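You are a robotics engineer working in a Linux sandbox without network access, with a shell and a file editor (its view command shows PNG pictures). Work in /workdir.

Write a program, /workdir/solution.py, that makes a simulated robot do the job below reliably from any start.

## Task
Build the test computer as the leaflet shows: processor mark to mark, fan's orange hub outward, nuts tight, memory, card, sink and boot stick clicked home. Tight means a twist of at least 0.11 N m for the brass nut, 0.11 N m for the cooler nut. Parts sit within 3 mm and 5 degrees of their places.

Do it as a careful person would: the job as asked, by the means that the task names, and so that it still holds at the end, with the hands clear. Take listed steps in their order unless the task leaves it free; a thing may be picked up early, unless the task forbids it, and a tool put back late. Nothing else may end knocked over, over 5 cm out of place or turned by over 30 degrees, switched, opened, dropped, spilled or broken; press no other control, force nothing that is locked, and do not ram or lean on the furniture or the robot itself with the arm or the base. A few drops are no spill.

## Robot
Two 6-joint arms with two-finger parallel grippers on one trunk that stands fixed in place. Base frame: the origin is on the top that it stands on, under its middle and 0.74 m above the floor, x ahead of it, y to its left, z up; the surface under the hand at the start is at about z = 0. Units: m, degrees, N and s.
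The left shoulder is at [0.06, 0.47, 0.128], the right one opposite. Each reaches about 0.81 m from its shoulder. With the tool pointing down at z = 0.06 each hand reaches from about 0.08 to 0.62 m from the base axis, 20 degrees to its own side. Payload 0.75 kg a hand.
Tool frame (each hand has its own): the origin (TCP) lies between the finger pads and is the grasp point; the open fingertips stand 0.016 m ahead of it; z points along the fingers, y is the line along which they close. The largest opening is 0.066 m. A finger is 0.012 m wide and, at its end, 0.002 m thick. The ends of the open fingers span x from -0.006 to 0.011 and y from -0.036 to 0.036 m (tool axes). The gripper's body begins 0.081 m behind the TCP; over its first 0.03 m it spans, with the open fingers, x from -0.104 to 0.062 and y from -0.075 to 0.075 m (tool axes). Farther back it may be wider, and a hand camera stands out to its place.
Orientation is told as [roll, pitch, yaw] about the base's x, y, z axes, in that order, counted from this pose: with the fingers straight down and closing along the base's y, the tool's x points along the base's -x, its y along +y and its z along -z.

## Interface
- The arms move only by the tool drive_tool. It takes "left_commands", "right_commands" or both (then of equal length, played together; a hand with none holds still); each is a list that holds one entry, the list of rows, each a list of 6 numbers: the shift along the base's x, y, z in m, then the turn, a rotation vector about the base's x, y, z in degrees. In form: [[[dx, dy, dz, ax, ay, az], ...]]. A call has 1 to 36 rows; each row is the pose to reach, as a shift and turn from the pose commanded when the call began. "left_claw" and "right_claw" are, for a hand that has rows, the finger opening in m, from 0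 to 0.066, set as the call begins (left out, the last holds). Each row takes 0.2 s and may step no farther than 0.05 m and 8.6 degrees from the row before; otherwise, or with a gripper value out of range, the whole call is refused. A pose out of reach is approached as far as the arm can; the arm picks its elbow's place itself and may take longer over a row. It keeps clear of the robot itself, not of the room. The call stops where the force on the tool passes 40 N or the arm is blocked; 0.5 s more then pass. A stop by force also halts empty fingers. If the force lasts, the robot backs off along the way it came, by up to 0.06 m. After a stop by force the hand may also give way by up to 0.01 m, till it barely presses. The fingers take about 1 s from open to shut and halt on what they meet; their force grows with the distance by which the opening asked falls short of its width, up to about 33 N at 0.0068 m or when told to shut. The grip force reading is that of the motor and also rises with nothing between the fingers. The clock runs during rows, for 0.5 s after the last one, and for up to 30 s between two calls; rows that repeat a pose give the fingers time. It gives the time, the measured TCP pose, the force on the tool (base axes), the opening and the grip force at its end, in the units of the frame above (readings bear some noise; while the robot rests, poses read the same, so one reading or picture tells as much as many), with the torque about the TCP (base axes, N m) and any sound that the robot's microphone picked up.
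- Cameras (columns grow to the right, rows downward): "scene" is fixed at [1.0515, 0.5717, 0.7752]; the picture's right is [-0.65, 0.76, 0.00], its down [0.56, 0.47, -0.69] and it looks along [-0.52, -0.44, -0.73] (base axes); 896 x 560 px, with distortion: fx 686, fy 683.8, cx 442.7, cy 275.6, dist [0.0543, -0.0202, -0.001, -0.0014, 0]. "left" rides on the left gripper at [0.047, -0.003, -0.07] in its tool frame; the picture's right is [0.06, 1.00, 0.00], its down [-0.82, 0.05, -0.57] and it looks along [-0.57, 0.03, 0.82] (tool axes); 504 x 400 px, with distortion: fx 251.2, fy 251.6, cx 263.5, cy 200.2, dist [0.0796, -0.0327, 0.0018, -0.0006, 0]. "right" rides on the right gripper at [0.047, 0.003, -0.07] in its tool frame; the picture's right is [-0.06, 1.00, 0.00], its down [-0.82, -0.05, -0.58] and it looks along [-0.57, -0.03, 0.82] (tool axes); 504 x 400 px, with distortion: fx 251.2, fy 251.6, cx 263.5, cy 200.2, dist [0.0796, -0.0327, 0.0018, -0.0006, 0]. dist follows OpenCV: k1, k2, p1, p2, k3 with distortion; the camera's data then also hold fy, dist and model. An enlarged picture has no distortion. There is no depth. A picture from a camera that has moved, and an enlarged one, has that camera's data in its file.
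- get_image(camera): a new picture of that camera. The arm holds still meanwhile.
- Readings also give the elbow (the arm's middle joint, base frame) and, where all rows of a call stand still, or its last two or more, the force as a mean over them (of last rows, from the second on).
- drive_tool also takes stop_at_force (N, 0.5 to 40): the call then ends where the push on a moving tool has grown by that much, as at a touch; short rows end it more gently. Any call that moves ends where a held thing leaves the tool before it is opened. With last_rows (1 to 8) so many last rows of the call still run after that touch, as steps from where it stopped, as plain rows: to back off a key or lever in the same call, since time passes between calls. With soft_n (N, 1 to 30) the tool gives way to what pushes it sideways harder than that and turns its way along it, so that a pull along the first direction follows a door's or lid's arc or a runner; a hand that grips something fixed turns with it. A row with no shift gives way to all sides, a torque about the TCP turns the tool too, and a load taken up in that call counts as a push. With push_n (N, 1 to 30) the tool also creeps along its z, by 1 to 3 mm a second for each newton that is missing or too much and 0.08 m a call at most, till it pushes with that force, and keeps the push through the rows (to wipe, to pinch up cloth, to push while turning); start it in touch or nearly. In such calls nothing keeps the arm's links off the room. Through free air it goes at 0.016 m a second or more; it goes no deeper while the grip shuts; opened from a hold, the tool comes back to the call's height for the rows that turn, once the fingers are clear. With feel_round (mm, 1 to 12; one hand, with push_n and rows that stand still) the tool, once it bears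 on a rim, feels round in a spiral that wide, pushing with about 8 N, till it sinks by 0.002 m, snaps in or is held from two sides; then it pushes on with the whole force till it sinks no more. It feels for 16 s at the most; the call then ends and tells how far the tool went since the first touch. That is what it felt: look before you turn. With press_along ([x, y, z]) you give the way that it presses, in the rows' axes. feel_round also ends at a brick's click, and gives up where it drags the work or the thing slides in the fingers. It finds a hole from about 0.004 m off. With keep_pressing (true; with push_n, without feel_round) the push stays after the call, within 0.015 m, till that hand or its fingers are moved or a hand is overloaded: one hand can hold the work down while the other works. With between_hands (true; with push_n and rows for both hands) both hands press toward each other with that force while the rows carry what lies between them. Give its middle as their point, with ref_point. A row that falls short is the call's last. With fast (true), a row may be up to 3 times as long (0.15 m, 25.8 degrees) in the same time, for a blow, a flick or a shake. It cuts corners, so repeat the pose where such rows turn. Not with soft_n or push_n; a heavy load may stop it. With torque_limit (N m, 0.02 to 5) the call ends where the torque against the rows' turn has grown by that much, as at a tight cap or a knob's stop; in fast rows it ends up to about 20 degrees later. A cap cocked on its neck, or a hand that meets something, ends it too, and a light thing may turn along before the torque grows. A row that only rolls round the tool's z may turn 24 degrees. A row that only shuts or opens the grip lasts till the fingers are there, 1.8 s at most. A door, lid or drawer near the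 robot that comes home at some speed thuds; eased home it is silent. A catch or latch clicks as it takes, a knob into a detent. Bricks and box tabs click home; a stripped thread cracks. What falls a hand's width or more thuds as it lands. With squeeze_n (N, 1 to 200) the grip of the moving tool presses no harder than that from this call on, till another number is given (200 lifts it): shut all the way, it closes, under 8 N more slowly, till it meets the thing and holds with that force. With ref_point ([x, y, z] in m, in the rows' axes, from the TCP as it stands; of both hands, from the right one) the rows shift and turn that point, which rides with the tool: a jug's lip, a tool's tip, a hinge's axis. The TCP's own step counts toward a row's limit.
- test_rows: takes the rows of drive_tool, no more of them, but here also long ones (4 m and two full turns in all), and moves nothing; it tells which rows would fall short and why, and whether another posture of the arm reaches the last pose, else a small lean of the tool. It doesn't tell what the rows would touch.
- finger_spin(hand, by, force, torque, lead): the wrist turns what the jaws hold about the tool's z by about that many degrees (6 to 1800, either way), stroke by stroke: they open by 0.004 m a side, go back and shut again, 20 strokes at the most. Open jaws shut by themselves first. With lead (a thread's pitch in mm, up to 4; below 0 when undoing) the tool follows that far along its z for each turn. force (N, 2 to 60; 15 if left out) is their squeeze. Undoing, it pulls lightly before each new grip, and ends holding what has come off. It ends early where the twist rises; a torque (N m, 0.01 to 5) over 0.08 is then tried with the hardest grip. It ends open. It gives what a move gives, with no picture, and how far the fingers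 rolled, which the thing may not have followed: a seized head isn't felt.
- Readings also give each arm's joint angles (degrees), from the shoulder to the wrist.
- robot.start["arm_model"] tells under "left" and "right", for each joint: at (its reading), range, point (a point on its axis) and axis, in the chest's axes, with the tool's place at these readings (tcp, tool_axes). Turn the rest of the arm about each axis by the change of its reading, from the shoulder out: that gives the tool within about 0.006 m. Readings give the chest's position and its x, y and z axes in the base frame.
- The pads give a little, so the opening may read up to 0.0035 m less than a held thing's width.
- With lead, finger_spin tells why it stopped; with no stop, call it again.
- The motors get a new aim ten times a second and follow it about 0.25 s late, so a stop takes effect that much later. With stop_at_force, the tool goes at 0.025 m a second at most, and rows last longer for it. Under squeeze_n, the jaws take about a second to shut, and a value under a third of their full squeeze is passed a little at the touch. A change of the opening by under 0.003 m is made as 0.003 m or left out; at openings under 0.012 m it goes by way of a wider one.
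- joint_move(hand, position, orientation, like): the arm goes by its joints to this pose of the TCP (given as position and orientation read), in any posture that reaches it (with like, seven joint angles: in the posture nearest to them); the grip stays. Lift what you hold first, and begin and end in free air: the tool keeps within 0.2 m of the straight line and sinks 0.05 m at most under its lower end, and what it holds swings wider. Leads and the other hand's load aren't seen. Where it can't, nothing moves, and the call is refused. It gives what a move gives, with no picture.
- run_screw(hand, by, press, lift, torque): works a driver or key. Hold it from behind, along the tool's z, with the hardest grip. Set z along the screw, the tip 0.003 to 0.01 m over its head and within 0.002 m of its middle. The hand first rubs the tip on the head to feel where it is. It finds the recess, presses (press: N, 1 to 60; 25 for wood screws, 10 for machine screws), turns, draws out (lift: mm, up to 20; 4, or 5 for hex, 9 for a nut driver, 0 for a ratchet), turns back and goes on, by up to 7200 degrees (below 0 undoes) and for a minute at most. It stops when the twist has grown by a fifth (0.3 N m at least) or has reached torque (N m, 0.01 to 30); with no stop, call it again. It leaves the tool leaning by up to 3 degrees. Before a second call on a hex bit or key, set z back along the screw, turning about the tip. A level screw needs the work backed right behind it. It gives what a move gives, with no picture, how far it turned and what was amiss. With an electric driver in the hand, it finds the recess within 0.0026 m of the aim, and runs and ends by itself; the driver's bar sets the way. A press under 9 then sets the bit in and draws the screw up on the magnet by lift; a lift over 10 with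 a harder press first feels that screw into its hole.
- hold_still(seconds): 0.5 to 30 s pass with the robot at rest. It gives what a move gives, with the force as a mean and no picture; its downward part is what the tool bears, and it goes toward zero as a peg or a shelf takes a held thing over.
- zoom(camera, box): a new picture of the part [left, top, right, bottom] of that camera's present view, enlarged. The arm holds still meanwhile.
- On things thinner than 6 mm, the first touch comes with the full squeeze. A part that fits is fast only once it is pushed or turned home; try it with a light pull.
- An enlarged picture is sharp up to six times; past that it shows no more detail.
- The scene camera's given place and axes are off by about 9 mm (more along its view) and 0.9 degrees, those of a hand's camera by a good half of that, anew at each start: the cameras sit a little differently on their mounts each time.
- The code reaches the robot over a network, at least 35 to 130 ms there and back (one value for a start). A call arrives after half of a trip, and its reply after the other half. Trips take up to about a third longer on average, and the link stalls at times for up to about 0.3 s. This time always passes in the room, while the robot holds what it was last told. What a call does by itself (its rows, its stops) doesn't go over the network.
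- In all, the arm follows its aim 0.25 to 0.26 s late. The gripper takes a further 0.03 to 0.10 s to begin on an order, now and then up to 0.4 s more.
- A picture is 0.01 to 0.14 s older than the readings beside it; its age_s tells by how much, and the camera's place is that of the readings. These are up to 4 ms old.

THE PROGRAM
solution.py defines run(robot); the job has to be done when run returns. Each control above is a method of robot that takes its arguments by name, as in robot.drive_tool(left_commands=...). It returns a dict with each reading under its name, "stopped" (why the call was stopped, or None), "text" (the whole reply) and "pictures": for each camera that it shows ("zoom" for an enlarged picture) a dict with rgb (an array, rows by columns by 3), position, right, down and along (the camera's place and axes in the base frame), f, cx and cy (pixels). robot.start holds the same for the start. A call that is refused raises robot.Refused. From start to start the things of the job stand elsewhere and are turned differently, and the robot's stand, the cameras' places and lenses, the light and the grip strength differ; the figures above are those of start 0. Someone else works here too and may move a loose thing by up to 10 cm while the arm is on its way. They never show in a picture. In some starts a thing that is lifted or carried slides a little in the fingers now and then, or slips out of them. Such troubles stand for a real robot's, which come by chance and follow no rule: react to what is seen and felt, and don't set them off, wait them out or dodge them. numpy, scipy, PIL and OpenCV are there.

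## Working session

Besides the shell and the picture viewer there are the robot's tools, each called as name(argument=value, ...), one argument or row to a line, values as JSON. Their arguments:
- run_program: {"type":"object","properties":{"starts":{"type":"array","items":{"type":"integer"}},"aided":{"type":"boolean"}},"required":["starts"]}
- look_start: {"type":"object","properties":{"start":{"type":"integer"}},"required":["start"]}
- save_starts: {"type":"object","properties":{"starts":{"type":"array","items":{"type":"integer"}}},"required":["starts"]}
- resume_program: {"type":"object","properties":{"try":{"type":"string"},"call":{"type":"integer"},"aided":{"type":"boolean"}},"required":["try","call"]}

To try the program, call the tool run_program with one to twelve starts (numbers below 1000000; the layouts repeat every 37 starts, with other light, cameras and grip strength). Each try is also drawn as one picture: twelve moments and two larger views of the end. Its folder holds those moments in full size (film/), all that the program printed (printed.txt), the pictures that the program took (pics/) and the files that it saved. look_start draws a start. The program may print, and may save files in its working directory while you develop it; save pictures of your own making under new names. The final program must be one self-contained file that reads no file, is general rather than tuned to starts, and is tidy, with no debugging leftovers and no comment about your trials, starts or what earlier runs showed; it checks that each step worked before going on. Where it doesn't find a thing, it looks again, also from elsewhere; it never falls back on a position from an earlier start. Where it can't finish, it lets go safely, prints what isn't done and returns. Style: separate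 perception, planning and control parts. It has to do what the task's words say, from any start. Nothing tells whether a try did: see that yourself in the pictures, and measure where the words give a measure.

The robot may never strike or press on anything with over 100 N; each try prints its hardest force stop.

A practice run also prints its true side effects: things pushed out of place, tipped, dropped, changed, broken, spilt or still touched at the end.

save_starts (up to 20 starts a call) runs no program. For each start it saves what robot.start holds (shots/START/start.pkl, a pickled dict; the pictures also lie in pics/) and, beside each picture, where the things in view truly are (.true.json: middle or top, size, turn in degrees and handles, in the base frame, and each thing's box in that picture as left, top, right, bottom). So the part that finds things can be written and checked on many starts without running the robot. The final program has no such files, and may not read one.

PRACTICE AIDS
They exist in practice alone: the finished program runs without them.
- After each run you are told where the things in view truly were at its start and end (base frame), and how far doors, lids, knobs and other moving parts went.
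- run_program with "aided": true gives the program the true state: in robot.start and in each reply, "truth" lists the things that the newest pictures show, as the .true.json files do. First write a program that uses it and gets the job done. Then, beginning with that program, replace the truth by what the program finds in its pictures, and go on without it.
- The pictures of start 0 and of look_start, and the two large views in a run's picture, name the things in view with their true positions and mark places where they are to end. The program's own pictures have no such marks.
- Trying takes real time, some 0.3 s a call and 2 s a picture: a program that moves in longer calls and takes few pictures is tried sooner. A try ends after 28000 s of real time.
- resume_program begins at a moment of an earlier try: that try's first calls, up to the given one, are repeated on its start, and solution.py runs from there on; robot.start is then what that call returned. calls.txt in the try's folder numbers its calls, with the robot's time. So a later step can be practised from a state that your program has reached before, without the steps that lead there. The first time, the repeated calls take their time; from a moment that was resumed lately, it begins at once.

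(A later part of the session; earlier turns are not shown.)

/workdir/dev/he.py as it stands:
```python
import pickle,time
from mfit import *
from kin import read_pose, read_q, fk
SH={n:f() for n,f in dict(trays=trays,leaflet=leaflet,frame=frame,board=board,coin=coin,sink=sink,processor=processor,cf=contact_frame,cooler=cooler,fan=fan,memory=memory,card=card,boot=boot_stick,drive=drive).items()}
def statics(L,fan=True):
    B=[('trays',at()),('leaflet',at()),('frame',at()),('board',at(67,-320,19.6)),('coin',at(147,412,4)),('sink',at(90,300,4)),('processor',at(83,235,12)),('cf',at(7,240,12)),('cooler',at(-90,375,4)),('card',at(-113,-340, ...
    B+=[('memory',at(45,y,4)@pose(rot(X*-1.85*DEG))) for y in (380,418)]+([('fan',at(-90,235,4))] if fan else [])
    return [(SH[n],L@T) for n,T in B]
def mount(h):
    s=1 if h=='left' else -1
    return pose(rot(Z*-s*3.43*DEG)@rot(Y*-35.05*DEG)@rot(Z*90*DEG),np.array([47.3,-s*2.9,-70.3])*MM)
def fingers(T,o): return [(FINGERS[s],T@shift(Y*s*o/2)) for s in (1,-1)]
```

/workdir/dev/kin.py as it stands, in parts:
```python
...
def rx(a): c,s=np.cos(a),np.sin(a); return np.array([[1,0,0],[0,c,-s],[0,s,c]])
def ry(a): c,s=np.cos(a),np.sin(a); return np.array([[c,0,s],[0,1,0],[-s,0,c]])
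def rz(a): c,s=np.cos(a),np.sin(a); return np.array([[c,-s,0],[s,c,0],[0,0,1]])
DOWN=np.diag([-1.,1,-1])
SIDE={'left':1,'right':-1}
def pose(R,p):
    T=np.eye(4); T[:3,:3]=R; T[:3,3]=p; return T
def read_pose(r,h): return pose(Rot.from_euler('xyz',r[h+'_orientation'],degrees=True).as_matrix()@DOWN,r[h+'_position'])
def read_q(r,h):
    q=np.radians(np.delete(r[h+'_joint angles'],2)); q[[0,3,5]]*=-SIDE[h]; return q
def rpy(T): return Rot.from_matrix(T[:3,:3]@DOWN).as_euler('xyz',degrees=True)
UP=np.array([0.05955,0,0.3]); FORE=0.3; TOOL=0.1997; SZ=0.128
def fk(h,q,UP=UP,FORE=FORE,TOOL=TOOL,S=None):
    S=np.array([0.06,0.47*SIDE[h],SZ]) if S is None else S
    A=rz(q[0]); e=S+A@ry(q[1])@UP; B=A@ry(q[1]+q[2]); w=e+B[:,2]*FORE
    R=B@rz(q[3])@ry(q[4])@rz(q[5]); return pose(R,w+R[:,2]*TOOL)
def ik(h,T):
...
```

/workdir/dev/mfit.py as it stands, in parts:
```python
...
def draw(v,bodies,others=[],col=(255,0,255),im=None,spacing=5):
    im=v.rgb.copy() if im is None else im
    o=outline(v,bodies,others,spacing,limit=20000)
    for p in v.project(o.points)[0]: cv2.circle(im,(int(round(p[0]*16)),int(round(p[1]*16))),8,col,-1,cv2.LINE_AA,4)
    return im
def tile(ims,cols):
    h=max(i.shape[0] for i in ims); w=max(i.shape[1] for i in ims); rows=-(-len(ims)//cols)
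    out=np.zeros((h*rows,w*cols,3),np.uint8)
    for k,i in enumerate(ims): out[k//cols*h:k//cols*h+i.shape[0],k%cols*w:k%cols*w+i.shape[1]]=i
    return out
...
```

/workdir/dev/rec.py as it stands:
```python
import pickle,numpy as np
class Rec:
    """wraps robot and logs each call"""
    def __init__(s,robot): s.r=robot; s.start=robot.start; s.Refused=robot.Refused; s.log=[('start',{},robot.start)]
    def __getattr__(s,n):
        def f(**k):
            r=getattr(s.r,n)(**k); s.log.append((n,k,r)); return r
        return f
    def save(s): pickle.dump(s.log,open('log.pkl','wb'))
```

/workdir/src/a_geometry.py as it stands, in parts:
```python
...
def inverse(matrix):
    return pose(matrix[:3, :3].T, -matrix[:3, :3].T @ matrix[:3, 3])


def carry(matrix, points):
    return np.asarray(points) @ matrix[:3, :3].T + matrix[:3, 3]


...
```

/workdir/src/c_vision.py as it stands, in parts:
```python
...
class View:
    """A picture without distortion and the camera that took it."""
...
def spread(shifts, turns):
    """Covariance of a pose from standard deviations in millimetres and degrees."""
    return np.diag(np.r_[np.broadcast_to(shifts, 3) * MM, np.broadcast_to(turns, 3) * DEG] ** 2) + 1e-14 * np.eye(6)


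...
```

```bash
cd /workdir; cat > solution.py <<'E'
import numpy as np, os, sys, time, pickle
sys.path.insert(0,'/workdir/dev')
from kin import *
from rec import Rec
def tool(p,yaw,lean,side=0): return pose(rz(np.radians(yaw))@rx(np.radians(side))@ry(-np.radians(lean))@DOWN,p)
def run(robot):
    robot=Rec(robot)
    try: go(robot)
    finally: robot.save()
def go(robot):
    fx,fy=[t for t in robot.start['truth'] if t['name']=='test frame'][0]['centre'][:2]
    r=robot.drive_tool(left_commands=[[[0,0,0.04*i,0,0,0] for i in range(1,4)]],right_commands=[[[0,0,0.04*i,0,0,0] for i in range(1,4)]])
    C={}
    def jm(h,T): C[h]=T; r=robot.joint_move(hand=h,position=list(T[:3,3]),orientation=list(rpy(T))); r['C']=dict(C)
    def to(Ts,n=1,hold=0,**k):
        a={}
        for h,T in Ts.items():
            d=np.r_[T[:3,3]-C[h][:3,3],Rot.from_matrix(T[:3,:3]@C[h][:3,:3].T).as_rotvec(degrees=True)]
            a[h+'_commands']=[[list(d*min(i,n)/n) for i in range(1,n+1+hold)]]; C[h]=T
        r=robot.drive_tool(**a,**k); r['C']=dict(C); return r
    jm('right',tool([fx+.075,fy-.33,.25],0,15))
    to({'right':tool([fx+.075,fy-.33,.075],0,15)},5)
    Q=ik('right',C['right']); step=.25 if fy>0 else .1
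    for i,sg in enumerate([0]+[1]*10+[-1]*14+[1]*6):
        Q=Q+np.radians(step*sg)*np.array([1,1,-1,1,1,1])
        to({'right':fk('right',Q)})
        robot.zoom(camera='right',box=[0,0,504,400])
        if i in (10,24):
            r=robot.hold_still(seconds=2); r['C']=dict(C); robot.zoom(camera='right',box=[0,0,504,400])
E
./py - <<'E'
import json
for t in json.load(open('/workdir/shots/0/pics/000_scene.true.json'))['things']: print(t)
E
```

```text
{'name': 'test frame', 'centre': [0.5, 0.04, 0.074], 'size': [0.33, 0.21, 0.147], 'yaw': 90.0, 'tilt': 0, 'foot_top_z': [0.0, 0.147], 'box': [276, 173, 522, 344]}
{'name': 'main board', 'centre': [0.567, -0.28, 0.035], 'size': [0.229, 0.191, 0.033], 'yaw': 90.0, 'tilt': 0, 'foot_top_z': [0.018, 0.051], 'box': [140, 128, 319, 242]}
{'name': 'coin cell', 'centre': [0.647, 0.452, 0.014], 'size': [0.02, 0.003, 0.02], 'yaw': 90.0, 'tilt': 0, 'foot_top_z': [0.004, 0.024], 'box': [566, 459, 583, 474]}
{'name': 'test processor', 'centre': [0.583, 0.275, 0.014], 'size': [0.038, 0.038, 0.005], 'yaw': 90.0, 'tilt': 0, 'foot_top_z': [0.012, 0.017], 'box': [467, 341, 506, 373]}
{'name': 'contact frame', 'centre': [0.507, 0.28, 0.015], 'size': [0.056, 0.056, 0.007], 'yaw': 90.0, 'tilt': 0, 'foot_top_z': [0.012, 0.019], 'box': [494, 301, 548, 347]}
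{'name': 'tower cooler', 'centre': [0.41, 0.415, 0.058], 'size': [0.122, 0.087, 0.107], 'yaw': 90.0, 'tilt': 0, 'foot_top_z': [0.004, 0.111], 'box': [604, 260, 686, 357]}
{'name': 'cooler fan', 'centre': [0.282, 0.313, 0.04], 'size': [0.025, 0.08, 0.08], 'yaw': -158.0, 'tilt': 0, 'foot_top_z': [0.0, 0.08], 'box': [593, 206, 659, 265]}
{'name': 'slim drive', 'centre': [0.51, 0.34, 0.054], 'size': [0.01, 0.07, 0.1], 'yaw': 90.0, 'tilt': 0, 'foot_top_z': [0.004, 0.104], 'box': [540, 288, 583, 364]}
{'name': 'slim drive', 'centre': [0.51, 0.38, 0.054], 'size': [0.01, 0.07, 0.1], 'yaw': 90.0, 'tilt': 0, 'foot_top_z': [0.004, 0.104], 'box': [565, 303, 611, 379]}
{'name': 'brass nut', 'centre': [0.645, 0.262, 0.011], 'size': [0.016, 0.016, 0.013], 'yaw': 90.0, 'tilt': 0, 'foot_top_z': [0.004, 0.017], 'box': [444, 374, 456, 389]}
{'name': 'brass nut', 'centre': [0.645, 0.299, 0.011], 'size': [0.016, 0.016, 0.013], 'yaw': 90.0, 'tilt': 0, 'foot_top_z': [0.004, 0.017], 'box': [467, 389, 479, 404]}
{'name': 'chipset sink', 'centre': [0.59, 0.34, 0.013], 'size': [0.036, 0.024, 0.017], 'yaw': 90.0, 'tilt': 0, 'foot_top_z': [0.004, 0.021], 'box': [507, 369, 541, 403]}
{'name': 'cooler nut', 'centre': [0.645, 0.373, 0.011], 'size': [0.016, 0.016, 0.013], 'yaw': 90.0, 'tilt': 0, 'foot_top_z': [0.004, 0.017], 'box': [513, 421, 527, 437]}
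{'name': 'cooler nut', 'centre': [0.645, 0.41, 0.011], 'size': [0.016, 0.016, 0.013], 'yaw': 90.0, 'tilt': 0, 'foot_top_z': [0.004, 0.017], 'box': [538, 438, 552, 454]}
{'name': 'memory stick', 'centre': [0.545, 0.421, 0.024], 'size': [0.007, 0.133, 0.04], 'yaw': 90.0, 'tilt': 2, 'foot_top_z': [0.004, 0.044], 'box': [567, 352, 626, 432]}
{'name': 'memory stick', 'centre': [0.545, 0.459, 0.024], 'size': [0.007, 0.133, 0.04], 'yaw': 90.0, 'tilt': 2, 'foot_top_z': [0.004, 0.044], 'box': [593, 367, 653, 449]}
```

run_program(
  starts=[0,7],
  aided=true,
)

```text
start 0: the program ran to its end; ended at 38 s after 69 calls; force stops 0; side effects: none; picture: runs/009_start0/film.png
truly, at the start (base frame, m): test frame middle [0.5, 0.04, 0.074], turned 90.0 degrees; main board middle [0.567, -0.28, 0.035], turned 90.0 degrees; coin cell middle [0.647, 0.452, 0.014], turned 90.0 degrees; test processor middle [0.583, 0.275, 0.014], turned 90.0 degrees; contact frame middle [0.507, 0.28, 0.015], turned 90.0 degrees; tower cooler middle [0.41, 0.415, 0.058], turned 90.0 degrees; cooler fan middle [0.282, 0.313, 0.04], turned -158.0 degrees; slim drive middle [0.51, 0.34, 0.054], turned 90.0 degrees; slim drive middle [0.51, 0.38, 0.054], turned 90.0 degrees; brass nut middle [0.645, 0.262, 0.011], turned 90.0 degrees; brass nut middle [0.645, 0.299, 0.011], turned 90.0 degrees; chipset sink middle [0.59, 0.34, 0.013], turned 90.0 degrees; cooler nut middle [0.645, 0.373, 0.011], turned 90.0 degrees; cooler nut middle [0.645, 0.41, 0.011], turned 90.0 degrees; memory stick middle [0.545, 0.421, 0.024], turned 90.0 degrees; memory stick middle [0.545, 0.459, 0.024], turned 90.0 degrees
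truly, at the end (base frame, m): test frame middle [0.5, 0.04, 0.074], turned 90.0 degrees; main board middle [0.567, -0.28, 0.035], turned 90.0 degrees; coin cell middle [0.647, 0.452, 0.014], turned 90.0 degrees; test processor middle [0.583, 0.275, 0.014], turned 90.0 degrees; contact frame middle [0.507, 0.28, 0.015], turned 90.0 degrees; tower cooler middle [0.41, 0.415, 0.058], turned 90.0 degrees; cooler fan middle [0.282, 0.313, 0.04], turned -158.0 degrees; slim drive middle [0.51, 0.34, 0.054], turned 90.0 degrees; slim drive middle [0.51, 0.38, 0.054], turned 90.0 degrees; brass nut middle [0.645, 0.262, 0.011], turned 90.0 degrees; brass nut middle [0.645, 0.299, 0.011], turned 90.0 degrees; chipset sink middle [0.59, 0.34, 0.013], turned 90.0 degrees; cooler nut middle [0.645, 0.373, 0.011], turned 90.0 degrees; cooler nut middle [0.645, 0.41, 0.011], turned 90.0 degrees; memory stick middle [0.545, 0.421, 0.024], turned 90.0 degrees; memory stick middle [0.545, 0.459, 0.024], turned 90.0 degrees

start 7: the program ran to its end; ended at 37 s after 69 calls; force stops 0; side effects: none; picture: runs/009_start7/film.png
truly, at the start (base frame, m): test frame middle [0.5, -0.01, 0.074], turned 90.0 degrees; main board middle [0.567, -0.33, 0.035], turned 90.0 degrees; coin cell middle [0.647, 0.402, 0.014], turned 90.0 degrees; test processor middle [0.583, 0.225, 0.014], turned 90.0 degrees; contact frame middle [0.507, 0.23, 0.015], turned 90.0 degrees; tower cooler middle [0.41, 0.365, 0.058], turned 90.0 degrees; cooler fan middle [0.41, 0.225, 0.044], turned 90.0 degrees; slim drive middle [0.51, 0.29, 0.054], turned 90.0 degrees; slim drive middle [0.51, 0.33, 0.054], turned 90.0 degrees; brass nut middle [0.645, 0.212, 0.011], turned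 90.0 degrees; brass nut middle [0.685, 0.315, 0.007], turned -140.0 degrees; chipset sink middle [0.59, 0.29, 0.013], turned 90.0 degrees; cooler nut middle [0.632, 0.293, 0.011], turned -9.0 degrees; cooler nut middle [0.634, 0.34, 0.011], turned -105.0 degrees; memory stick middle [0.545, 0.371, 0.024], turned 90.0 degrees; memory stick middle [0.545, 0.409, 0.024], turned 90.0 degrees
truly, at the end (base frame, m): test frame middle [0.5, -0.01, 0.074], turned 90.0 degrees; main board middle [0.567, -0.33, 0.035], turned 90.0 degrees; coin cell middle [0.647, 0.402, 0.014], turned 90.0 degrees; test processor middle [0.583, 0.225, 0.014], turned 90.0 degrees; contact frame middle [0.507, 0.23, 0.015], turned 90.0 degrees; tower cooler middle [0.41, 0.365, 0.058], turned 90.0 degrees; cooler fan middle [0.41, 0.225, 0.044], turned 90.0 degrees; slim drive middle [0.51, 0.29, 0.054], turned 90.0 degrees; slim drive middle [0.51, 0.33, 0.054], turned 90.0 degrees; brass nut middle [0.645, 0.212, 0.011], turned 90.0 degrees; brass nut middle [0.685, 0.315, 0.007], turned -140.0 degrees; chipset sink middle [0.59, 0.29, 0.013], turned 90.0 degrees; cooler nut middle [0.632, 0.293, 0.011], turned -9.0 degrees; cooler nut middle [0.634, 0.34, 0.011], turned -105.0 degrees; memory stick middle [0.545, 0.371, 0.024], turned 90.0 degrees; memory stick middle [0.545, 0.409, 0.024], turned 90.0 degrees
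```

```bash
cd /workdir; cat > /tmp/a.py <<'E'
from he import *
from kin import ik,fk
for run,fy in (('009_start0',.04),('009_start7',-.01)):
    L=pickle.load(open(f'/workdir/runs/{run}/log.pkl','rb'))
    B=statics(pose(None,[.5,fy,0])); B=[B[0],B[3]]
    rows=[]; corr=np.eye(4); first=True
    for n,k,r in L:
        if n!='zoom': last=r; continue
        v=View(r['pictures']['zoom']); T=read_pose(last,'right'); v.pose=v.told@corr; v.others=fingers(v.pose@inverse(mount('right')),.066)
        F=fit([v],B,v.pose[:3,3],spread(8,3) if first else spread(2,.5)); v.pose=inverse(F.change)@v.pose
        F=fit([v],B,v.pose[:3,3],spread(1,.3)); v.pose=inverse(F.change)@v.pose
        corr=inverse(v.told)@v.pose; first=False
        rows.append((ik('right',last['C']['right']),ik('right',T),v.pose@inverse(mount('right')),F.support,np.sqrt(np.diag(np.linalg.inv(F.information)))))
    print(run,rows[0][3],rows[0][4][:3]/MM,rows[0][4][3:]/DEG)
    qc=np.array([r[0] for r in rows]); qr=np.array([r[1] for r in rows]); qt=np.array([ik('right',r[2]) for r in rows])
    qc-=qc[0]; qr-=qr[0]; qt-=qt[0]
    for a,b,c in zip(qc,qr,qt): print('%5.2f'%(a[0]/DEG),' read',b/DEG,' true',c/DEG)
    np.save(f'/tmp/{run}.npy',np.array([qc,qr,qt]))
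E
./py /tmp/a.py
```

```text
009_start0 0.7499870023544573 [0.18 0.22 0.14] [0.08 0.1  0.07]
 0.00  read [0. 0. 0. 0. 0. 0.]  true [0. 0. 0. 0. 0. 0.]
 0.25  read [ 0.1   0.17  0.01  0.07 -0.1   0.27]  true [ 0.11  0.15  0.03  0.03 -0.21  0.37]
 0.50  read [0.39 0.44 0.12 0.07 0.07 0.68]  true [0.36 0.43 0.11 0.18 0.04 0.58]
 0.75  read [ 0.61  0.78 -0.09  0.33  0.39  0.88]  true [0.66 0.64 0.16 0.28 0.12 0.89]
 1.00  read [ 0.73  1.15 -0.27  0.96  0.92  1.  ]  true [ 0.74  1.08 -0.24  0.99  0.86  1.05]
 1.25  read [ 0.96  1.1  -0.21  1.13  0.73  1.34]  true [ 0.96  1.12 -0.33  1.21  0.82  1.3 ]
 1.50  read [ 1.35  1.67 -0.91  1.3   1.56  1.53]  true [ 1.4   1.59 -0.8   1.22  1.45  1.6 ]
 1.75  read [ 1.57  1.83 -0.99  1.56  1.71  1.82]  true [ 1.57  1.84 -1.03  1.61  1.71  1.81]
 2.00  read [ 1.8   2.04 -1.11  1.86  1.83  1.91]  true [ 1.76  2.   -1.15  2.    1.85  1.81]
 2.25  read [ 2.06  2.28 -1.29  2.14  1.98  2.15]  true [ 2.05  2.29 -1.39  2.17  2.04  2.2 ]
 2.50  read [ 2.19  2.49 -1.46  2.44  2.14  2.24]  true [ 2.2   2.61 -1.75  2.43  2.35  2.28]
 2.50  read [ 2.25  2.52 -1.53  2.38  2.09  2.32]  true [ 2.2   2.59 -1.81  2.57  2.35  2.22]
 2.25  read [ 2.26  2.61 -1.74  2.43  2.31  2.3 ]  true [ 2.2   2.55 -1.77  2.6   2.34  2.24]
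 2.00  read [ 2.23  2.56 -1.67  2.12  1.64  2.31]  true [ 2.21  2.61 -1.84  2.21  1.77  2.24]
 1.75  read [ 2.23  2.57 -1.67  1.75  1.56  2.28]  true [ 2.22  2.53 -1.7   1.78  1.59  2.27]
 1.50  read [ 1.97  2.51 -1.57  1.68  1.56  2.17]  true [ 1.96  2.53 -1.68  1.72  1.64  2.18]
 1.25  read [ 1.61  2.49 -1.24  1.54  1.08  1.9 ]  true [ 1.62  2.53 -1.37  1.56  1.18  1.95]
 1.00  read [ 1.46  2.5  -1.14  1.05  0.84  1.3 ]  true [ 1.47  2.52 -1.18  0.88  0.84  1.4 ]
 0.75  read [ 1.23  2.4  -0.94  0.8   0.73  1.41]  true [ 1.21  2.37 -0.94  0.79  0.72  1.41]
 0.50  read [ 0.93  2.04 -0.71  0.78  0.43  1.12]  true [ 0.92  2.08 -0.82  0.79  0.49  1.14]
 0.25  read [ 0.7   1.93 -0.69  0.53  0.39  1.  ]  true [ 0.66  1.83 -0.56  0.57  0.24  0.89]
 0.00  read [ 0.59  1.62 -0.33 -0.15  0.17  0.75]  true [ 0.59  1.62 -0.33 -0.23  0.13  0.79]
-0.25  read [ 0.24  1.17  0.3  -0.18 -0.44  0.55]  true [ 0.26  1.16  0.31 -0.25 -0.51  0.6 ]
-0.50  read [-0.01  1.04  0.3  -0.24 -0.4   0.23]  true [ 0.01  0.99  0.38 -0.29 -0.56  0.28]
-0.75  read [-0.11  0.85  0.42 -0.88 -0.54  0.26]  true [-0.11  0.83  0.49 -0.9  -0.65  0.32]
-1.00  read [-0.44  0.58  0.71 -0.79 -0.81 -0.1 ]  true [-0.45  0.45  0.93 -0.87 -1.12 -0.04]
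-1.00  read [-0.52  0.39  0.98 -0.87 -1.08 -0.12]  true [-0.49  0.39  1.   -0.97 -1.17 -0.05]
-0.75  read [-0.53  0.31  1.11 -0.92 -1.23 -0.1 ]  true [-0.51  0.33  1.09 -0.89 -1.25 -0.07]
-0.50  read [-0.49  0.31  1.08 -0.89 -0.55 -0.  ]  true [-0.5   0.33  1.06 -0.84 -0.56 -0.07]
-0.25  read [-0.49  0.29  0.93 -0.23 -0.18 -0.06]  true [-0.49  0.3   0.94 -0.21 -0.25 -0.08]
 0.00  read [-0.12  0.37  0.83 -0.16 -0.18  0.07]  true [-0.08  0.33  0.87 -0.21 -0.21  0.16]
 0.25  read [-0.1   0.39  0.76  0.39 -0.12  0.1 ]  true [-0.07  0.34  0.83  0.3  -0.2   0.23]
 0.50  read [0.37 0.51 0.39 0.26 0.19 0.7 ]  true [0.36 0.43 0.51 0.27 0.07 0.64]
009_start7 0.46839033682289477 [0.34 0.38 0.29] [0.13 0.17 0.11]
 0.00  read [0. 0. 0. 0. 0. 0.]  true [0. 0. 0. 0. 0. 0.]
 0.10  read [-0.01  0.18  0.04  0.06 -0.03 -0.03]  true [-0.01  0.17  0.02 -0.03 -0.02  0.02]
 0.20  read [0.01 0.45 0.05 0.09 0.31 0.18]  true [-0.2   0.43  0.1   0.49  0.14 -0.18]
 0.30  read [0.04 0.52 0.02 0.11 0.37 0.2 ]  true [-0.22  0.49  0.07  0.69  0.34  0.01]
 0.40  read [ 0.16  0.6  -0.06  0.4   0.4   0.36]  true [-0.32  0.43  0.05  1.48  0.33 -0.16]
 0.50  read [ 0.27  0.58 -0.03  0.34  0.3   0.5 ]  true [-0.33  0.4   0.14  1.76  0.17 -0.27]
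 0.60  read [0.55 0.61 0.01 0.39 0.32 0.86]  true [-0.1   0.51  0.13  1.89  0.14  0.11]
 0.70  read [0.7  0.65 0.04 0.32 0.27 1.13]  true [0.03 0.57 0.02 1.96 0.3  0.38]
 0.80  read [ 0.74  0.87 -0.06  0.94  0.71  1.15]  true [-0.08  0.71  0.17  2.84  0.44  0.29]
 0.90  read [ 0.72  1.02 -0.22  0.98  0.81  1.1 ]  true [-0.05  1.08 -0.28  2.74  0.76 -0.05]
 1.00  read [ 0.87  1.13 -0.21  1.    0.79  1.15]  true [0.   0.98 0.07 3.   0.41 0.01]
 1.00  read [ 0.91  1.19 -0.31  1.02  0.83  1.09]  true [-0.03  0.83  0.26  3.14  0.15  0.05]
 0.90  read [ 0.92  1.26 -0.4   1.02  0.84  1.09]  true [0.   0.83 0.29 3.07 0.06 0.06]
 0.80  read [ 0.95  1.25 -0.38  0.77  0.8   1.15]  true [ 0.07  0.87  0.26  2.75  0.06 -0.  ]
 0.70  read [ 0.93  1.26 -0.42  0.81  0.92  1.11]  true [ 0.06  0.83  0.26  2.76  0.16 -0.  ]
 0.60  read [ 0.93  1.27 -0.46  0.82  0.95  1.1 ]  true [-0.01  0.72  0.44  2.92 -0.04  0.05]
 0.50  read [ 0.92  1.25 -0.45  0.49  0.63  1.07]  true [ 0.    0.71  0.4   2.53 -0.37  0.02]
 0.40  read [ 0.96  1.23 -0.39  0.33  0.53  1.19]  true [-0.    0.83  0.11  2.56  0.01  0.23]
 0.30  read [ 0.86  1.24 -0.42  0.38  0.54  0.97]  true [-0.07  0.9  -0.    2.54  0.11 -0.05]
 0.20  read [ 0.86  1.22 -0.25 -0.02  0.18  1.  ]  true [-0.03  1.1  -0.2   2.07  0.19 -0.07]
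 0.10  read [ 0.8   1.23 -0.26 -0.    0.18  0.93]  true [-0.01  1.17 -0.22  1.82  0.12 -0.1 ]
 0.00  read [ 0.59  1.2  -0.2   0.05  0.14  0.71]  true [-0.34  1.19 -0.31  2.13  0.3  -0.67]
-0.10  read [ 0.5   1.24 -0.22 -0.28  0.1   0.7 ]  true [-0.57  1.01 -0.02  2.11 -0.02 -1.09]
-0.20  read [ 0.39  1.14 -0.01 -0.27 -0.13  0.5 ]  true [-0.65  0.93  0.09  2.09 -0.14 -1.09]
-0.30  read [ 0.35  1.14 -0.02 -0.37 -0.08  0.52]  true [-0.64  1.05 -0.13  1.87  0.13 -0.87]
-0.40  read [ 0.24  1.14 -0.04 -0.54 -0.02  0.41]  true [-0.57  1.11 -0.21  1.28  0.28 -0.71]
-0.40  read [ 0.24  1.09  0.01 -0.66  0.01  0.47]  true [-0.57  1.02 -0.13  1.22  0.3  -0.69]
-0.30  read [ 0.24  1.04  0.09 -0.69 -0.11  0.49]  true [-0.63  0.99 -0.11  1.27  0.29 -0.82]
-0.20  read [ 0.18  1.05  0.06 -0.34  0.13  0.23]  true [-0.66  0.87  0.08  1.59  0.3  -1.03]
-0.10  read [ 0.17  1.04  0.06 -0.34  0.14  0.22]  true [-0.57  0.96  0.    1.33  0.33 -0.71]
 0.00  read [ 0.17  1.03  0.05 -0.34  0.15  0.22]  true [-0.54  0.87  0.11  1.29  0.19 -0.66]
 0.10  read [ 0.17  1.01  0.08 -0.25  0.12  0.27]  true [-0.57  0.85  0.13  1.49  0.2  -0.74]
 0.20  read [ 0.19  1.03  0.02 -0.28  0.16  0.4 ]  true [-0.69  0.83  0.06  1.8   0.31 -0.99]
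```

```bash
cd /workdir; cat > /tmp/a.py <<'E'
from he import *
ims=[]
for run,fy in (('009_start0',.04),('009_start7',-.01)):
    L=pickle.load(open(f'/workdir/runs/{run}/log.pkl','rb'))
    B=statics(pose(None,[.5,fy,0])); B=[B[0],B[3]]
    r=[l[2] for l in L if l[0]=='zoom'][0]
    v=View(r['pictures']['zoom']); v.others=fingers(v.pose@inverse(mount('right')),.066)
    p0=v.pose
    for prior,c in ((spread(8,3),v.pose[:3,3]),(spread(7,3),carry(v.pose@inverse(mount('right')),[0,0,0]))):
        v.pose=p0; t=time.time(); F=fit([v],B,c,prior); print(F.support,F.step[:3]/MM,F.step[3:]/DEG,time.time()-t); v.pose=inverse(F.change)@v.pose
        ims.append(draw(v,B,v.others))
save(tile(ims,2),'t')
E
./py /tmp/a.py
```

```text
0.7559325943052141 [-1.3  -2.62  0.7 ] [-1.77 -0.82  1.61] 0.22534513473510742
0.7030549652302279 [-0.62 -2.56  2.  ] [-1.64 -0.89  1.72] 0.145646333694458
0.4510477224371319 [-2.82 -4.71 -9.63] [ 1.17 -0.02  2.45] 0.20398426055908203
0.7093282826922275 [-2.76  4.09 -7.8 ] [-4.49 -0.31  2.34] 0.19131779670715332
```

View /workdir/pics/t.png

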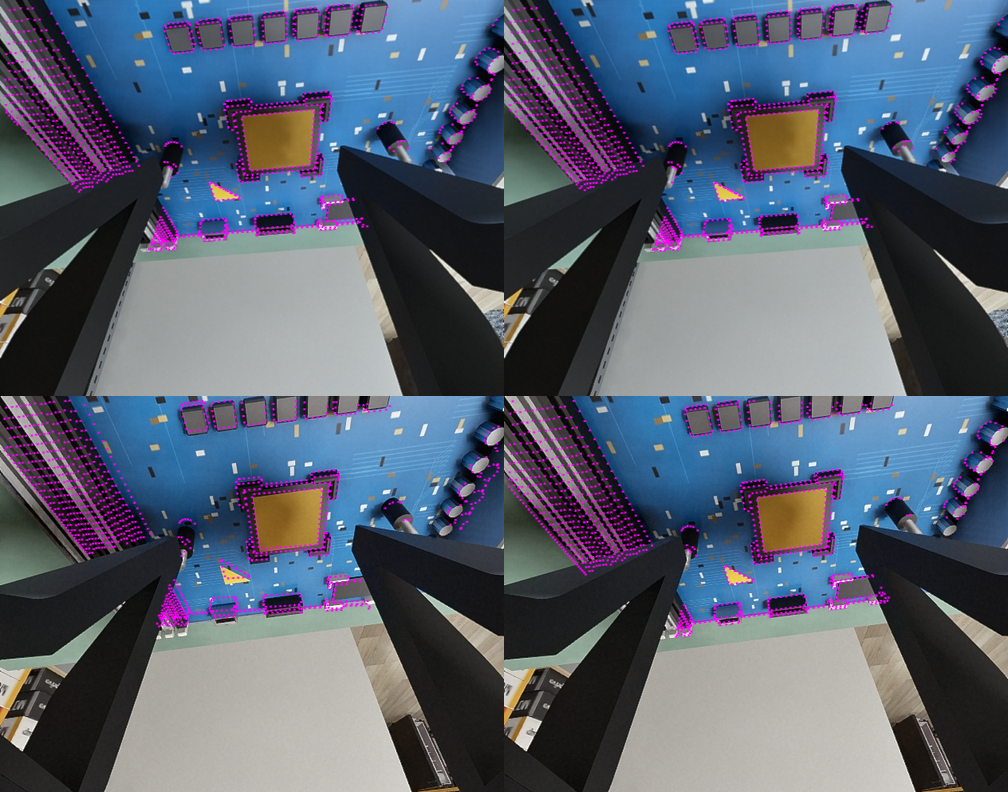

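```bash
cd /workdir
cat > /tmp/a.py <<'E'
import pickle,glob,numpy as np
from kin import *
np.set_printoptions(precision=2,suppress=True,linewidth=190)
def chain(q):
    A=rz(q[0]); e=A@ry(q[1])@UP; B=A@ry(q[1]+q[2]); w=e+B[:,2]*FORE; Cc=B@rz(q[3]); R=Cc@ry(q[4])@rz(q[5])
    ax=np.array([[0,0,1],A[:,1],A[:,1],B[:,2],Cc[:,1],R[:,2]]); pt=np.array([[0,0,0],[0,0,0],e,w,w,w]); return ax,pt,w+R[:,2]*TOOL,R
def grav(q):
    ax,pt,p,R=chain(q); e,w=pt[2],pt[3]
    M=[(1,.8,e*.7),(2,.79,e+(w-e)*.35),(3,.32,e+(w-e)*.84),(4,.41,w+R[:,2]*.047),(5,.7,w+R[:,2]*.11)]
    return np.array([sum(np.cross(c-pt[j],[0,0,-9.81*m])@ax[j] for k,m,c in M if k>=j) for j in range(6)])
def jac(q):
    ax,pt,p,R=chain(q); return np.r_[np.cross(ax,p-pt).T,ax.T]
for f in sorted(glob.glob('/workdir/runs/00[789]_*/log.pkl')):
    L=pickle.load(open(f,'rb'))
    for h in SIDE:
        prev=None; D=[]; TT=[]
        for n,k,r in L:
            if h+'_position' not in r: continue
            q=read_q(r,h); C=None
            if n=='joint_move' and k['hand']==h: C=pose(Rot.from_euler('xyz',k['orientation'],degrees=True).as_matrix()@DOWN,k['position'])
            elif 'C' in r and h+'_commands' in k and not r['stopped']: C=r['C'][h]
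            if C is not None and ik(h,C) is not None:
                e=np.degrees(ik(h,C)-q); tau=jac(q).T@np.r_[r[h+'_force'],r[h+'_torque']]
                if np.abs(e).max()<6: D.append((e,grav(q),np.degrees(q-prev),tau,r[h+'_position'][2]))
            prev=q
        if len(D)<8: continue
        e,g,d,tau,z=map(np.array,zip(*D)); out=[]
        for j in range(6):
            m=(np.abs(d[:,j])>.2)&(z>.03); A=np.c_[np.sign(d[m,j]),g[m,j]] if j in(1,2,3,4) else np.c_[np.sign(d[m,j])]
            c=np.linalg.lstsq(A,e[m,j],rcond=None)[0]; out.append(f'{c}±{np.std(e[m,j]-A@c):.2f}')
        print(f[14:24],h[0],len(D),' '.join(out))
        out=[]
        for j in range(6):
            A=np.c_[tau[:,j],g[:,j]] if j in(1,2,3,4) else np.c_[tau[:,j]]
            c=np.linalg.lstsq(A,e[:,j],rcond=None)[0]; out.append(f'K={-57.3/c[0]:.0f},{c[1:]}±{np.std(e[:,j]-A@c):.2f}')
        print('        ',' '.join(out),' g',g.min(0)[1:5],g.max(0)[1:5])
E
./py /tmp/a.py
```

```text
007_start0 l 24 [0.13]±0.16 [ 0.73 -0.12]±0.13 [ 0.47 -0.11]±0.24 [ 0.13 -0.72]±0.14 [ 0.14 -0.31]±0.19 [0.28]±0.14
         K=315,[]±0.19 K=-85,[-0.15]±0.59 K=266,[-0.12]±0.19 K=-275,[-0.94]±0.17 K=-1008,[-0.87]±0.21 K=14,[]±0.19  g [ 5.51  4.6  -0.4  -0.05] [11.62  5.23  0.43  0.36]
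007_start0 r 25 [0.21]±0.23 [ 0.63 -0.12]±0.35 [ 0.61 -0.12]±0.36 [ 0.16 -0.88]±0.16 [ 0.23 -0.63]±0.26 [0.44]±0.22
         K=365,[]±0.29 K=-93,[-0.15]±0.46 K=260,[-0.11]±0.33 K=-351,[-1.35]±0.21 K=-2207,[-0.98]±0.33 K=11,[]±0.26  g [ 4.93  4.51 -0.35 -0.03] [11.57  5.38  0.44  0.58]
007_start1 l 24 [0.21]±0.14 [ 0.7  -0.12]±0.12 [ 0.46 -0.11]±0.15 [ 0.14 -0.68]±0.14 [ 0.05 -0.87]±0.15 [0.47]±0.13
         K=226,[]±0.22 K=-74,[-0.14]±0.46 K=311,[-0.1]±0.18 K=334,[-1.19]±0.15 K=-3413,[-0.93]±0.16 K=12,[]±0.19  g [ 5.5   4.62 -0.4  -0.03] [11.57  5.31  0.35  0.44]
007_start1 r 29 [0.1]±0.16 [ 0.68 -0.11]±0.14 [ 0.53 -0.12]±0.18 [ 0.2  -0.93]±0.19 [ 0.16 -0.3 ]±0.14 [0.4]±0.18
         K=555,[]±0.18 K=-83,[-0.14]±0.57 K=241,[-0.11]±0.17 K=583,[-1.42]±0.25 K=-933,[-0.51]±0.18 K=11,[]±0.24  g [ 4.94  4.5  -0.37 -0.03] [10.29  5.33  0.44  0.67]
007_start4 l 24 [0.13]±0.17 [ 0.75 -0.11]±0.18 [ 0.56 -0.13]±0.25 [ 0.2 -1.2]±0.14 [ 0.19 -0.56]±0.21 [0.52]±0.15
         K=238,[]±0.19 K=-74,[-0.13]±0.52 K=257,[-0.12]±0.24 K=-302,[-1.78]±0.19 K=-1004,[-0.79]±0.25 K=10,[]±0.19  g [ 5.5   4.62 -0.4  -0.04] [11.54  5.31  0.34  0.44]
007_start4 r 29 [0.09]±0.13 [ 0.63 -0.11]±0.18 [ 0.5  -0.12]±0.16 [ 0.14 -0.86]±0.14 [ 0.03 -0.71]±0.14 [0.33]±0.15
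         K=1182,[]±0.15 K=-110,[-0.13]±0.54 K=270,[-0.11]±0.17 K=-401,[-1.13]±0.16 K=-19012,[-0.76]±0.13 K=12,[]±0.22  g [ 4.91  4.51 -0.37 -0.03] [10.29  5.33  0.44  0.67]
007_start7 l 24 [0.16]±0.17 [ 0.67 -0.12]±0.21 [ 0.57 -0.11]±0.26 [ 0.15 -0.85]±0.14 [ 0.08 -0.55]±0.22 [0.35]±0.17
         K=540,[]±0.23 K=-99,[-0.13]±0.51 K=269,[-0.11]±0.28 K=-986,[-1.28]±0.17 K=-4805,[-0.89]±0.23 K=14,[]±0.20  g [ 5.52  4.63 -0.4  -0.03] [11.52  5.23  0.42  0.37]
007_start7 r 29 [0.17]±0.17 [ 0.66 -0.12]±0.25 [ 0.48 -0.11]±0.28 [ 0.04 -1.24]±0.16 [ 0.02 -1.1 ]±0.16 [0.29]±0.17
         K=421,[]±0.23 K=-136,[-0.14]±0.57 K=296,[-0.11]±0.25 K=212,[-1.49]±0.14 K=-3295,[-1.1]±0.16 K=15,[]±0.21  g [ 4.89  4.51 -0.36 -0.03] [11.44  5.36  0.44  0.64]
008_start0 l 42 [0.24]±0.09 [ 0.48 -0.11]±0.13 [ 0.38 -0.12]±0.14 [ 0.1  -0.55]±0.10 [ 0.1  -0.24]±0.13 [0.12]±0.13
         K=-2803,[]±0.28 K=-92,[-0.12]±0.42 K=252,[-0.12]±0.17 K=102,[-0.41]±0.14 K=-1073,[-0.1]±0.19 K=28,[]±0.16  g [ 4.09  4.83 -0.38 -0.04] [8.56 5.02 0.01 0.16]
008_start0 r 42 [0.34]±0.10 [ 0.53 -0.12]±0.15 [ 0.52 -0.12]±0.13 [ 0.15 -0.85]±0.12 [ 0.12 -0.51]±0.13 [0.26]±0.18
         K=76,[]±0.27 K=128,[-0.1]±0.21 K=147,[-0.1]±0.18 K=78,[-0.87]±0.14 K=358,[-0.45]±0.16 K=21,[]±0.21  g [ 3.94  4.72 -0.12 -0.15] [7.82 5.32 0.04 0.48]
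008_start7 l 18 [0.22]±0.07 [-0.07 -0.04]±0.77 [ 0.07 -0.01]±0.52 [ 0.22 -0.63]±0.05 [-0.57 -1.26]±0.83 [0.23]±0.22
         K=337,[]±0.18 K=486,[-0.04]±0.62 K=415,[-0.01]±0.36 K=-348,[-0.93]±0.14 K=115,[-1.01]±0.80 K=15,[]±0.24  g [ 5.34  3.67 -0.32 -0.11] [8.08 5.31 0.08 0.44]
008_start7 r 18 [0.31]±0.13 [-0.    0.02]±0.75 [ 0.26 -0.04]±0.44 [0.43 0.98]±0.73 [-0.32 -0.38]±0.75 [0.32]±0.74
         K=106,[]±0.20 K=611,[0.]±0.60 K=259,[-0.05]±0.30 K=-86,[0.18]±0.67 K=126,[-0.11]±0.68 K=10,[]±0.70  g [ 2.98  3.31 -0.29 -0.2 ] [6.43 5.3  0.   0.43]
009_start0 r 33 [0.3]±0.11 [ 0.63 -0.11]±0.43 [ 0.52 -0.11]±0.19 [ 0.06 -0.27]±0.12 [ 0.04 -0.86]±0.24 [0.33]±0.13
         K=106,[]±0.22 K=-225,[-0.12]±0.65 K=305,[-0.11]±0.19 K=108,[-0.8]±0.18 K=-1055,[-0.82]±0.20 K=15,[]±0.21  g [10.61  4.8   0.05  0.16] [10.89  4.88  0.1   0.21]
009_start7 r 33 [0.06]±0.22 [ 0.32 -0.07]±0.47 [ 0.27 -0.17]±0.20 [-0.03 -1.09]±0.10 [-0.02 -0.73]±0.14 [0.3]±0.12
         K=106,[]±0.23 K=607,[-0.09]±0.53 K=349,[-0.12]±0.20 K=-1507,[-0.27]±0.16 K=-662,[-0.49]±0.16 K=13,[]±0.17  g [10.21  4.77  0.05  0.19] [10.37  4.95  0.07  0.22]
```

```bash
cd /workdir; sed -i '/^for f in sorted/,$d' /tmp/a.py; cp /tmp/a.py /tmp/k.py; cat >> /tmp/a.py <<'E'
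L=pickle.load(open('/workdir/runs/008_start7/log.pkl','rb'))
G=np.array([0,-.115,-.115,-.8,-.7,0])
for h in SIDE:
  for n,k,r in L:
    if 'C' in r and h+'_commands' in k:
        q=read_q(r,h); e=np.degrees(ik(h,r['C'][h])-q)-G*grav(q); J=jac(q); W=np.r_[r[h+'_force'],r[h+'_torque']]
        print(h[0],'z%5.1f'%(r[h+'_position'][2]*1e3),'e',e,'W',W,'tau',J.T@W,'S' if r['stopped'] else '')
E
./py /tmp/a.py
```

```text
l z 34.8 e [ 0.11  0.47  0.65  0.1  -0.34 -0.09] W [ 0.6   0.8   2.1  -0.04  0.01  0.02] tau [ 0.3  -0.87 -0.76  0.08 -0.12 -0.02] 
l z 24.2 e [ 0.11  0.32  0.79  0.1  -0.23 -0.09] W [ 0.8   1.    2.2  -0.03  0.02 -0.04] tau [ 0.31 -0.94 -0.86  0.15 -0.16  0.04] 
l z 16.0 e [ 0.21  0.61  0.77  0.1  -0.51 -0.09] W [ 1.2   0.4   6.4  -0.03  0.09 -0.01] tau [ 0.09 -2.56 -1.91  0.03 -0.14  0.01] 
l z 15.9 e [ 0.21  1.5   0.95  0.1  -1.27 -0.09] W [-2.3  -1.2  17.8  -0.02  0.24  0.01] tau [-0.35 -6.49 -3.13 -0.15  0.74 -0.01] 
l z 16.0 e [ 0.21  2.39  0.95  0.1  -1.96 -0.09] W [ 0.    0.7   3.   -0.06 -0.07 -0.02] tau [ 0.25 -1.25 -0.82  0.07 -0.08  0.02] S
l z 44.1 e [ 0.21  0.86  1.11 -0.   -1.79  0.01] W [-1.    0.2  -2.5  -0.05 -0.01 -0.04] tau [0.09 1.05 0.97 0.03 0.18 0.04] 
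l z 16.2 e [ 0.21  3.64  1.88 -0.   -3.22  0.01] W [ 1.2  -0.8  -0.4  -0.01 -0.13  0.01] tau [-0.36 -0.09 -0.44 -0.18 -0.34 -0.01] S
l z 33.6 e [ 0.08  0.17  0.49 -0.2   0.29  0.48] W [ 1.5   0.4   2.7  -0.02  0.06  0.02] tau [ 0.1  -1.14 -1.37 -0.06 -0.45 -0.03] 
l z 24.3 e [ 0.08  0.33  0.43 -0.09  0.19  0.36] W [ 0.8  -0.6   3.6  -0.06  0.09 -0.02] tau [-0.29 -1.38 -1.25 -0.1  -0.27 -0.01] 
l z 19.3 e [-0.02  1.25  0.41  0.17 -0.46 -0.11] W [-10.4    0.5   18.7   -0.1    0.39  -0.09] tau [ 0.61 -5.82 -1.07  0.05  0.31  0.03] 
l z 19.7 e [-0.32  2.52  0.3  -0.86 -1.09  0.69] W [ 0.6   0.8   1.4   0.    0.02 -0.03] tau [ 0.25 -0.61 -0.69  0.02 -0.27  0.03] S
l z 43.8 e [-0.32  1.59  0.    0.37 -1.   -0.43] W [-0.9  -0.9  -4.1   0.   -0.06 -0.02] tau [-0.32  1.62  1.62  0.03  0.53  0.02] 
l z 35.4 e [-0.19  0.8   0.39  0.21 -0.31 -0.41] W [ 0.5   0.5   2.9  -0.06  0.09 -0.04] tau [ 0.13 -1.07 -0.78  0.23  0.04  0.07] 
l z 24.5 e [-0.19  0.61  0.36  0.15 -0.05 -0.42] W [ 1.4   0.4   2.4  -0.05  0.06  0.04] tau [ 0.12 -1.01 -1.01  0.19 -0.14 -0.02] 
l z 15.5 e [-0.19  0.67  0.47  0.12 -0.17 -0.35] W [-0.5   0.5   4.   -0.03  0.11 -0.02] tau [ 0.2  -1.38 -0.61  0.25  0.29  0.06] 
l z 15.1 e [ 0.01  1.51  0.69  0.06 -1.22 -0.45] W [-6.1  -1.9  17.7   0.    0.17 -0.04] tau [-0.47 -5.98 -1.63  0.38  1.58  0.1 ] 
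l z 14.6 e [ 0.21  2.14  0.84 -0.03 -2.12 -0.56] W [-9.2  -3.1  27.2   0.07  0.43  0.07] tau [-0.67 -9.03 -2.38  0.54  2.62  0.08] 
l z 14.9 e [ 0.41  2.99  0.87 -0.12 -2.9  -0.59] W [-0.6  -0.3   4.1   0.02 -0.13  0.07] tau [-0.02 -1.64 -0.85  0.13  0.11 -0.11] S
l z 51.3 e [ 0.31  1.75  1.09 -0.22 -2.94 -0.31] W [-0.7  -0.6  -2.6   0.01 -0.06  0.03] tau [-0.17  0.99  0.81 -0.29  0.01 -0.05] 
r z 38.2 e [-0.31  0.75  0.66  0.1  -0.61 -0.11] W [ 1.5  -0.2   2.8   0.03  0.08  0.  ] tau [ 0.03 -0.91 -1.15  0.02 -0.21 -0.  ] 
r z 26.8 e [-0.21  0.59  0.57  0.1  -0.37 -0.11] W [ 1.3  -0.7   3.8   0.    0.13 -0.02] tau [-0.15 -1.18 -1.29 -0.07 -0.15  0.02] 
r z 16.9 e [-0.21  0.6   0.5   0.1  -0.32 -0.11] W [ 1.2   0.4   2.5   0.02  0.12 -0.07] tau [ 0.12 -0.76 -0.87  0.14 -0.1   0.07] 
r z 16.2 e [-0.21  1.61  0.72  0.1  -1.45 -0.11] W [-4.9   1.1  26.1   0.1   0.56 -0.01] tau [ 0.03 -6.83 -3.09  0.02  1.59  0.01] 
r z 16.6 e [-0.41  2.61  1.05 -0.   -2.67 -0.11] W [ 1.2   0.8   0.5   0.08  0.05 -0.04] tau [ 0.27 -0.2  -0.46  0.23 -0.14  0.04] S
r z 46.4 e [-0.41  1.2   0.69  0.   -1.9  -0.11] W [-0.3   0.5  -3.4   0.06 -0.06  0.01] tau [ 0.14  1.01  0.9   0.12  0.02 -0.01] 
r z 16.2 e [-0.41  4.26  1.84  0.   -4.4  -0.11] W [-0.3   0.2   2.   -0.07 -0.09  0.01] tau [ 0.05 -0.68 -0.41 -0.02 -0.04 -0.01] S
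r z 36.5 e [-0.09  0.63  0.18 -0.9  -0.07  1.  ] W [1.6  0.3  2.9  0.02 0.08 0.02] tau [ 0.2  -0.93 -1.35  0.11 -0.26 -0.01] 
r z 25.9 e [-0.09  0.44  0.16 -1.37 -0.05  1.47] W [1.7  0.4  2.6  0.08 0.09 0.04] tau [ 0.26 -0.83 -1.24  0.11 -0.13  0.01] 
r z 16.6 e [ 0.01  0.45  0.26 -1.33 -0.22  1.43] W [-0.5  -0.1   4.2   0.03  0.09  0.02] tau [-0.04 -1.13 -0.86  0.04 -0.08 -0.  ] 
r z 16.5 e [ 0.11  2.15  0.24  3.22 -1.12 -2.77] W [-2.2   1.1   1.   -0.04 -0.06  0.01] tau [ 0.21 -0.1   0.67 -0.05  0.26 -0.03] S
r z 42.1 e [ 0.11  1.22 -0.4  -1.98 -0.49  2.08] W [ 0.2   0.6  -4.5  -0.04 -0.03 -0.02] tau [ 0.17  1.3   1.3  -0.07  0.31 -0.  ] 
r z 37.3 e [-0.26  0.67  0.5   0.26 -0.54 -0.49] W [ 2.   -0.1   2.1   0.01  0.1   0.  ] tau [ 0.09 -0.7  -1.04  0.26 -0.17  0.03] 
r z 26.3 e [-0.16  0.51  0.51  0.2  -0.35 -0.52] W [ 2.1  -0.5   3.1  -0.04  0.09  0.02] tau [-0.   -1.08 -1.36  0.22 -0.22  0.01] 
r z 15.7 e [-0.16  0.41  0.65  0.17 -0.35 -0.29] W [ 1.   -0.5   2.2  -0.01  0.1   0.02] tau [-0.07 -0.7  -0.77  0.09 -0.05  0.02] 
r z 13.2 e [-0.06  1.11  0.69  0.22 -1.1  -0.51] W [-4.6  -0.6  16.2   0.02  0.2   0.  ] tau [-0.45 -4.19 -1.21  0.14  1.51  0.07] 
r z 12.9 e [ 0.24  1.89  0.86  0.14 -2.06 -0.56] W [-8.   -0.8  30.4   0.24  0.53  0.09] tau [-0.63 -7.69 -2.22  0.4   3.04  0.1 ] 
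r z 13.2 e [ 0.54  2.89  0.91 -0.23 -3.12 -0.42] W [-1.3   0.5   3.9  -0.02  0.01 -0.03] tau [ 0.04 -1.   -0.16  0.11  0.42  0.03] S
r z 51.5 e [ 0.54  1.91  0.58 -0.46 -2.74  0.02] W [-0.9  -0.3  -3.4   0.   -0.11 -0.02] tau [-0.16  0.95  0.86 -0.26 -0.12 -0.02] 
```

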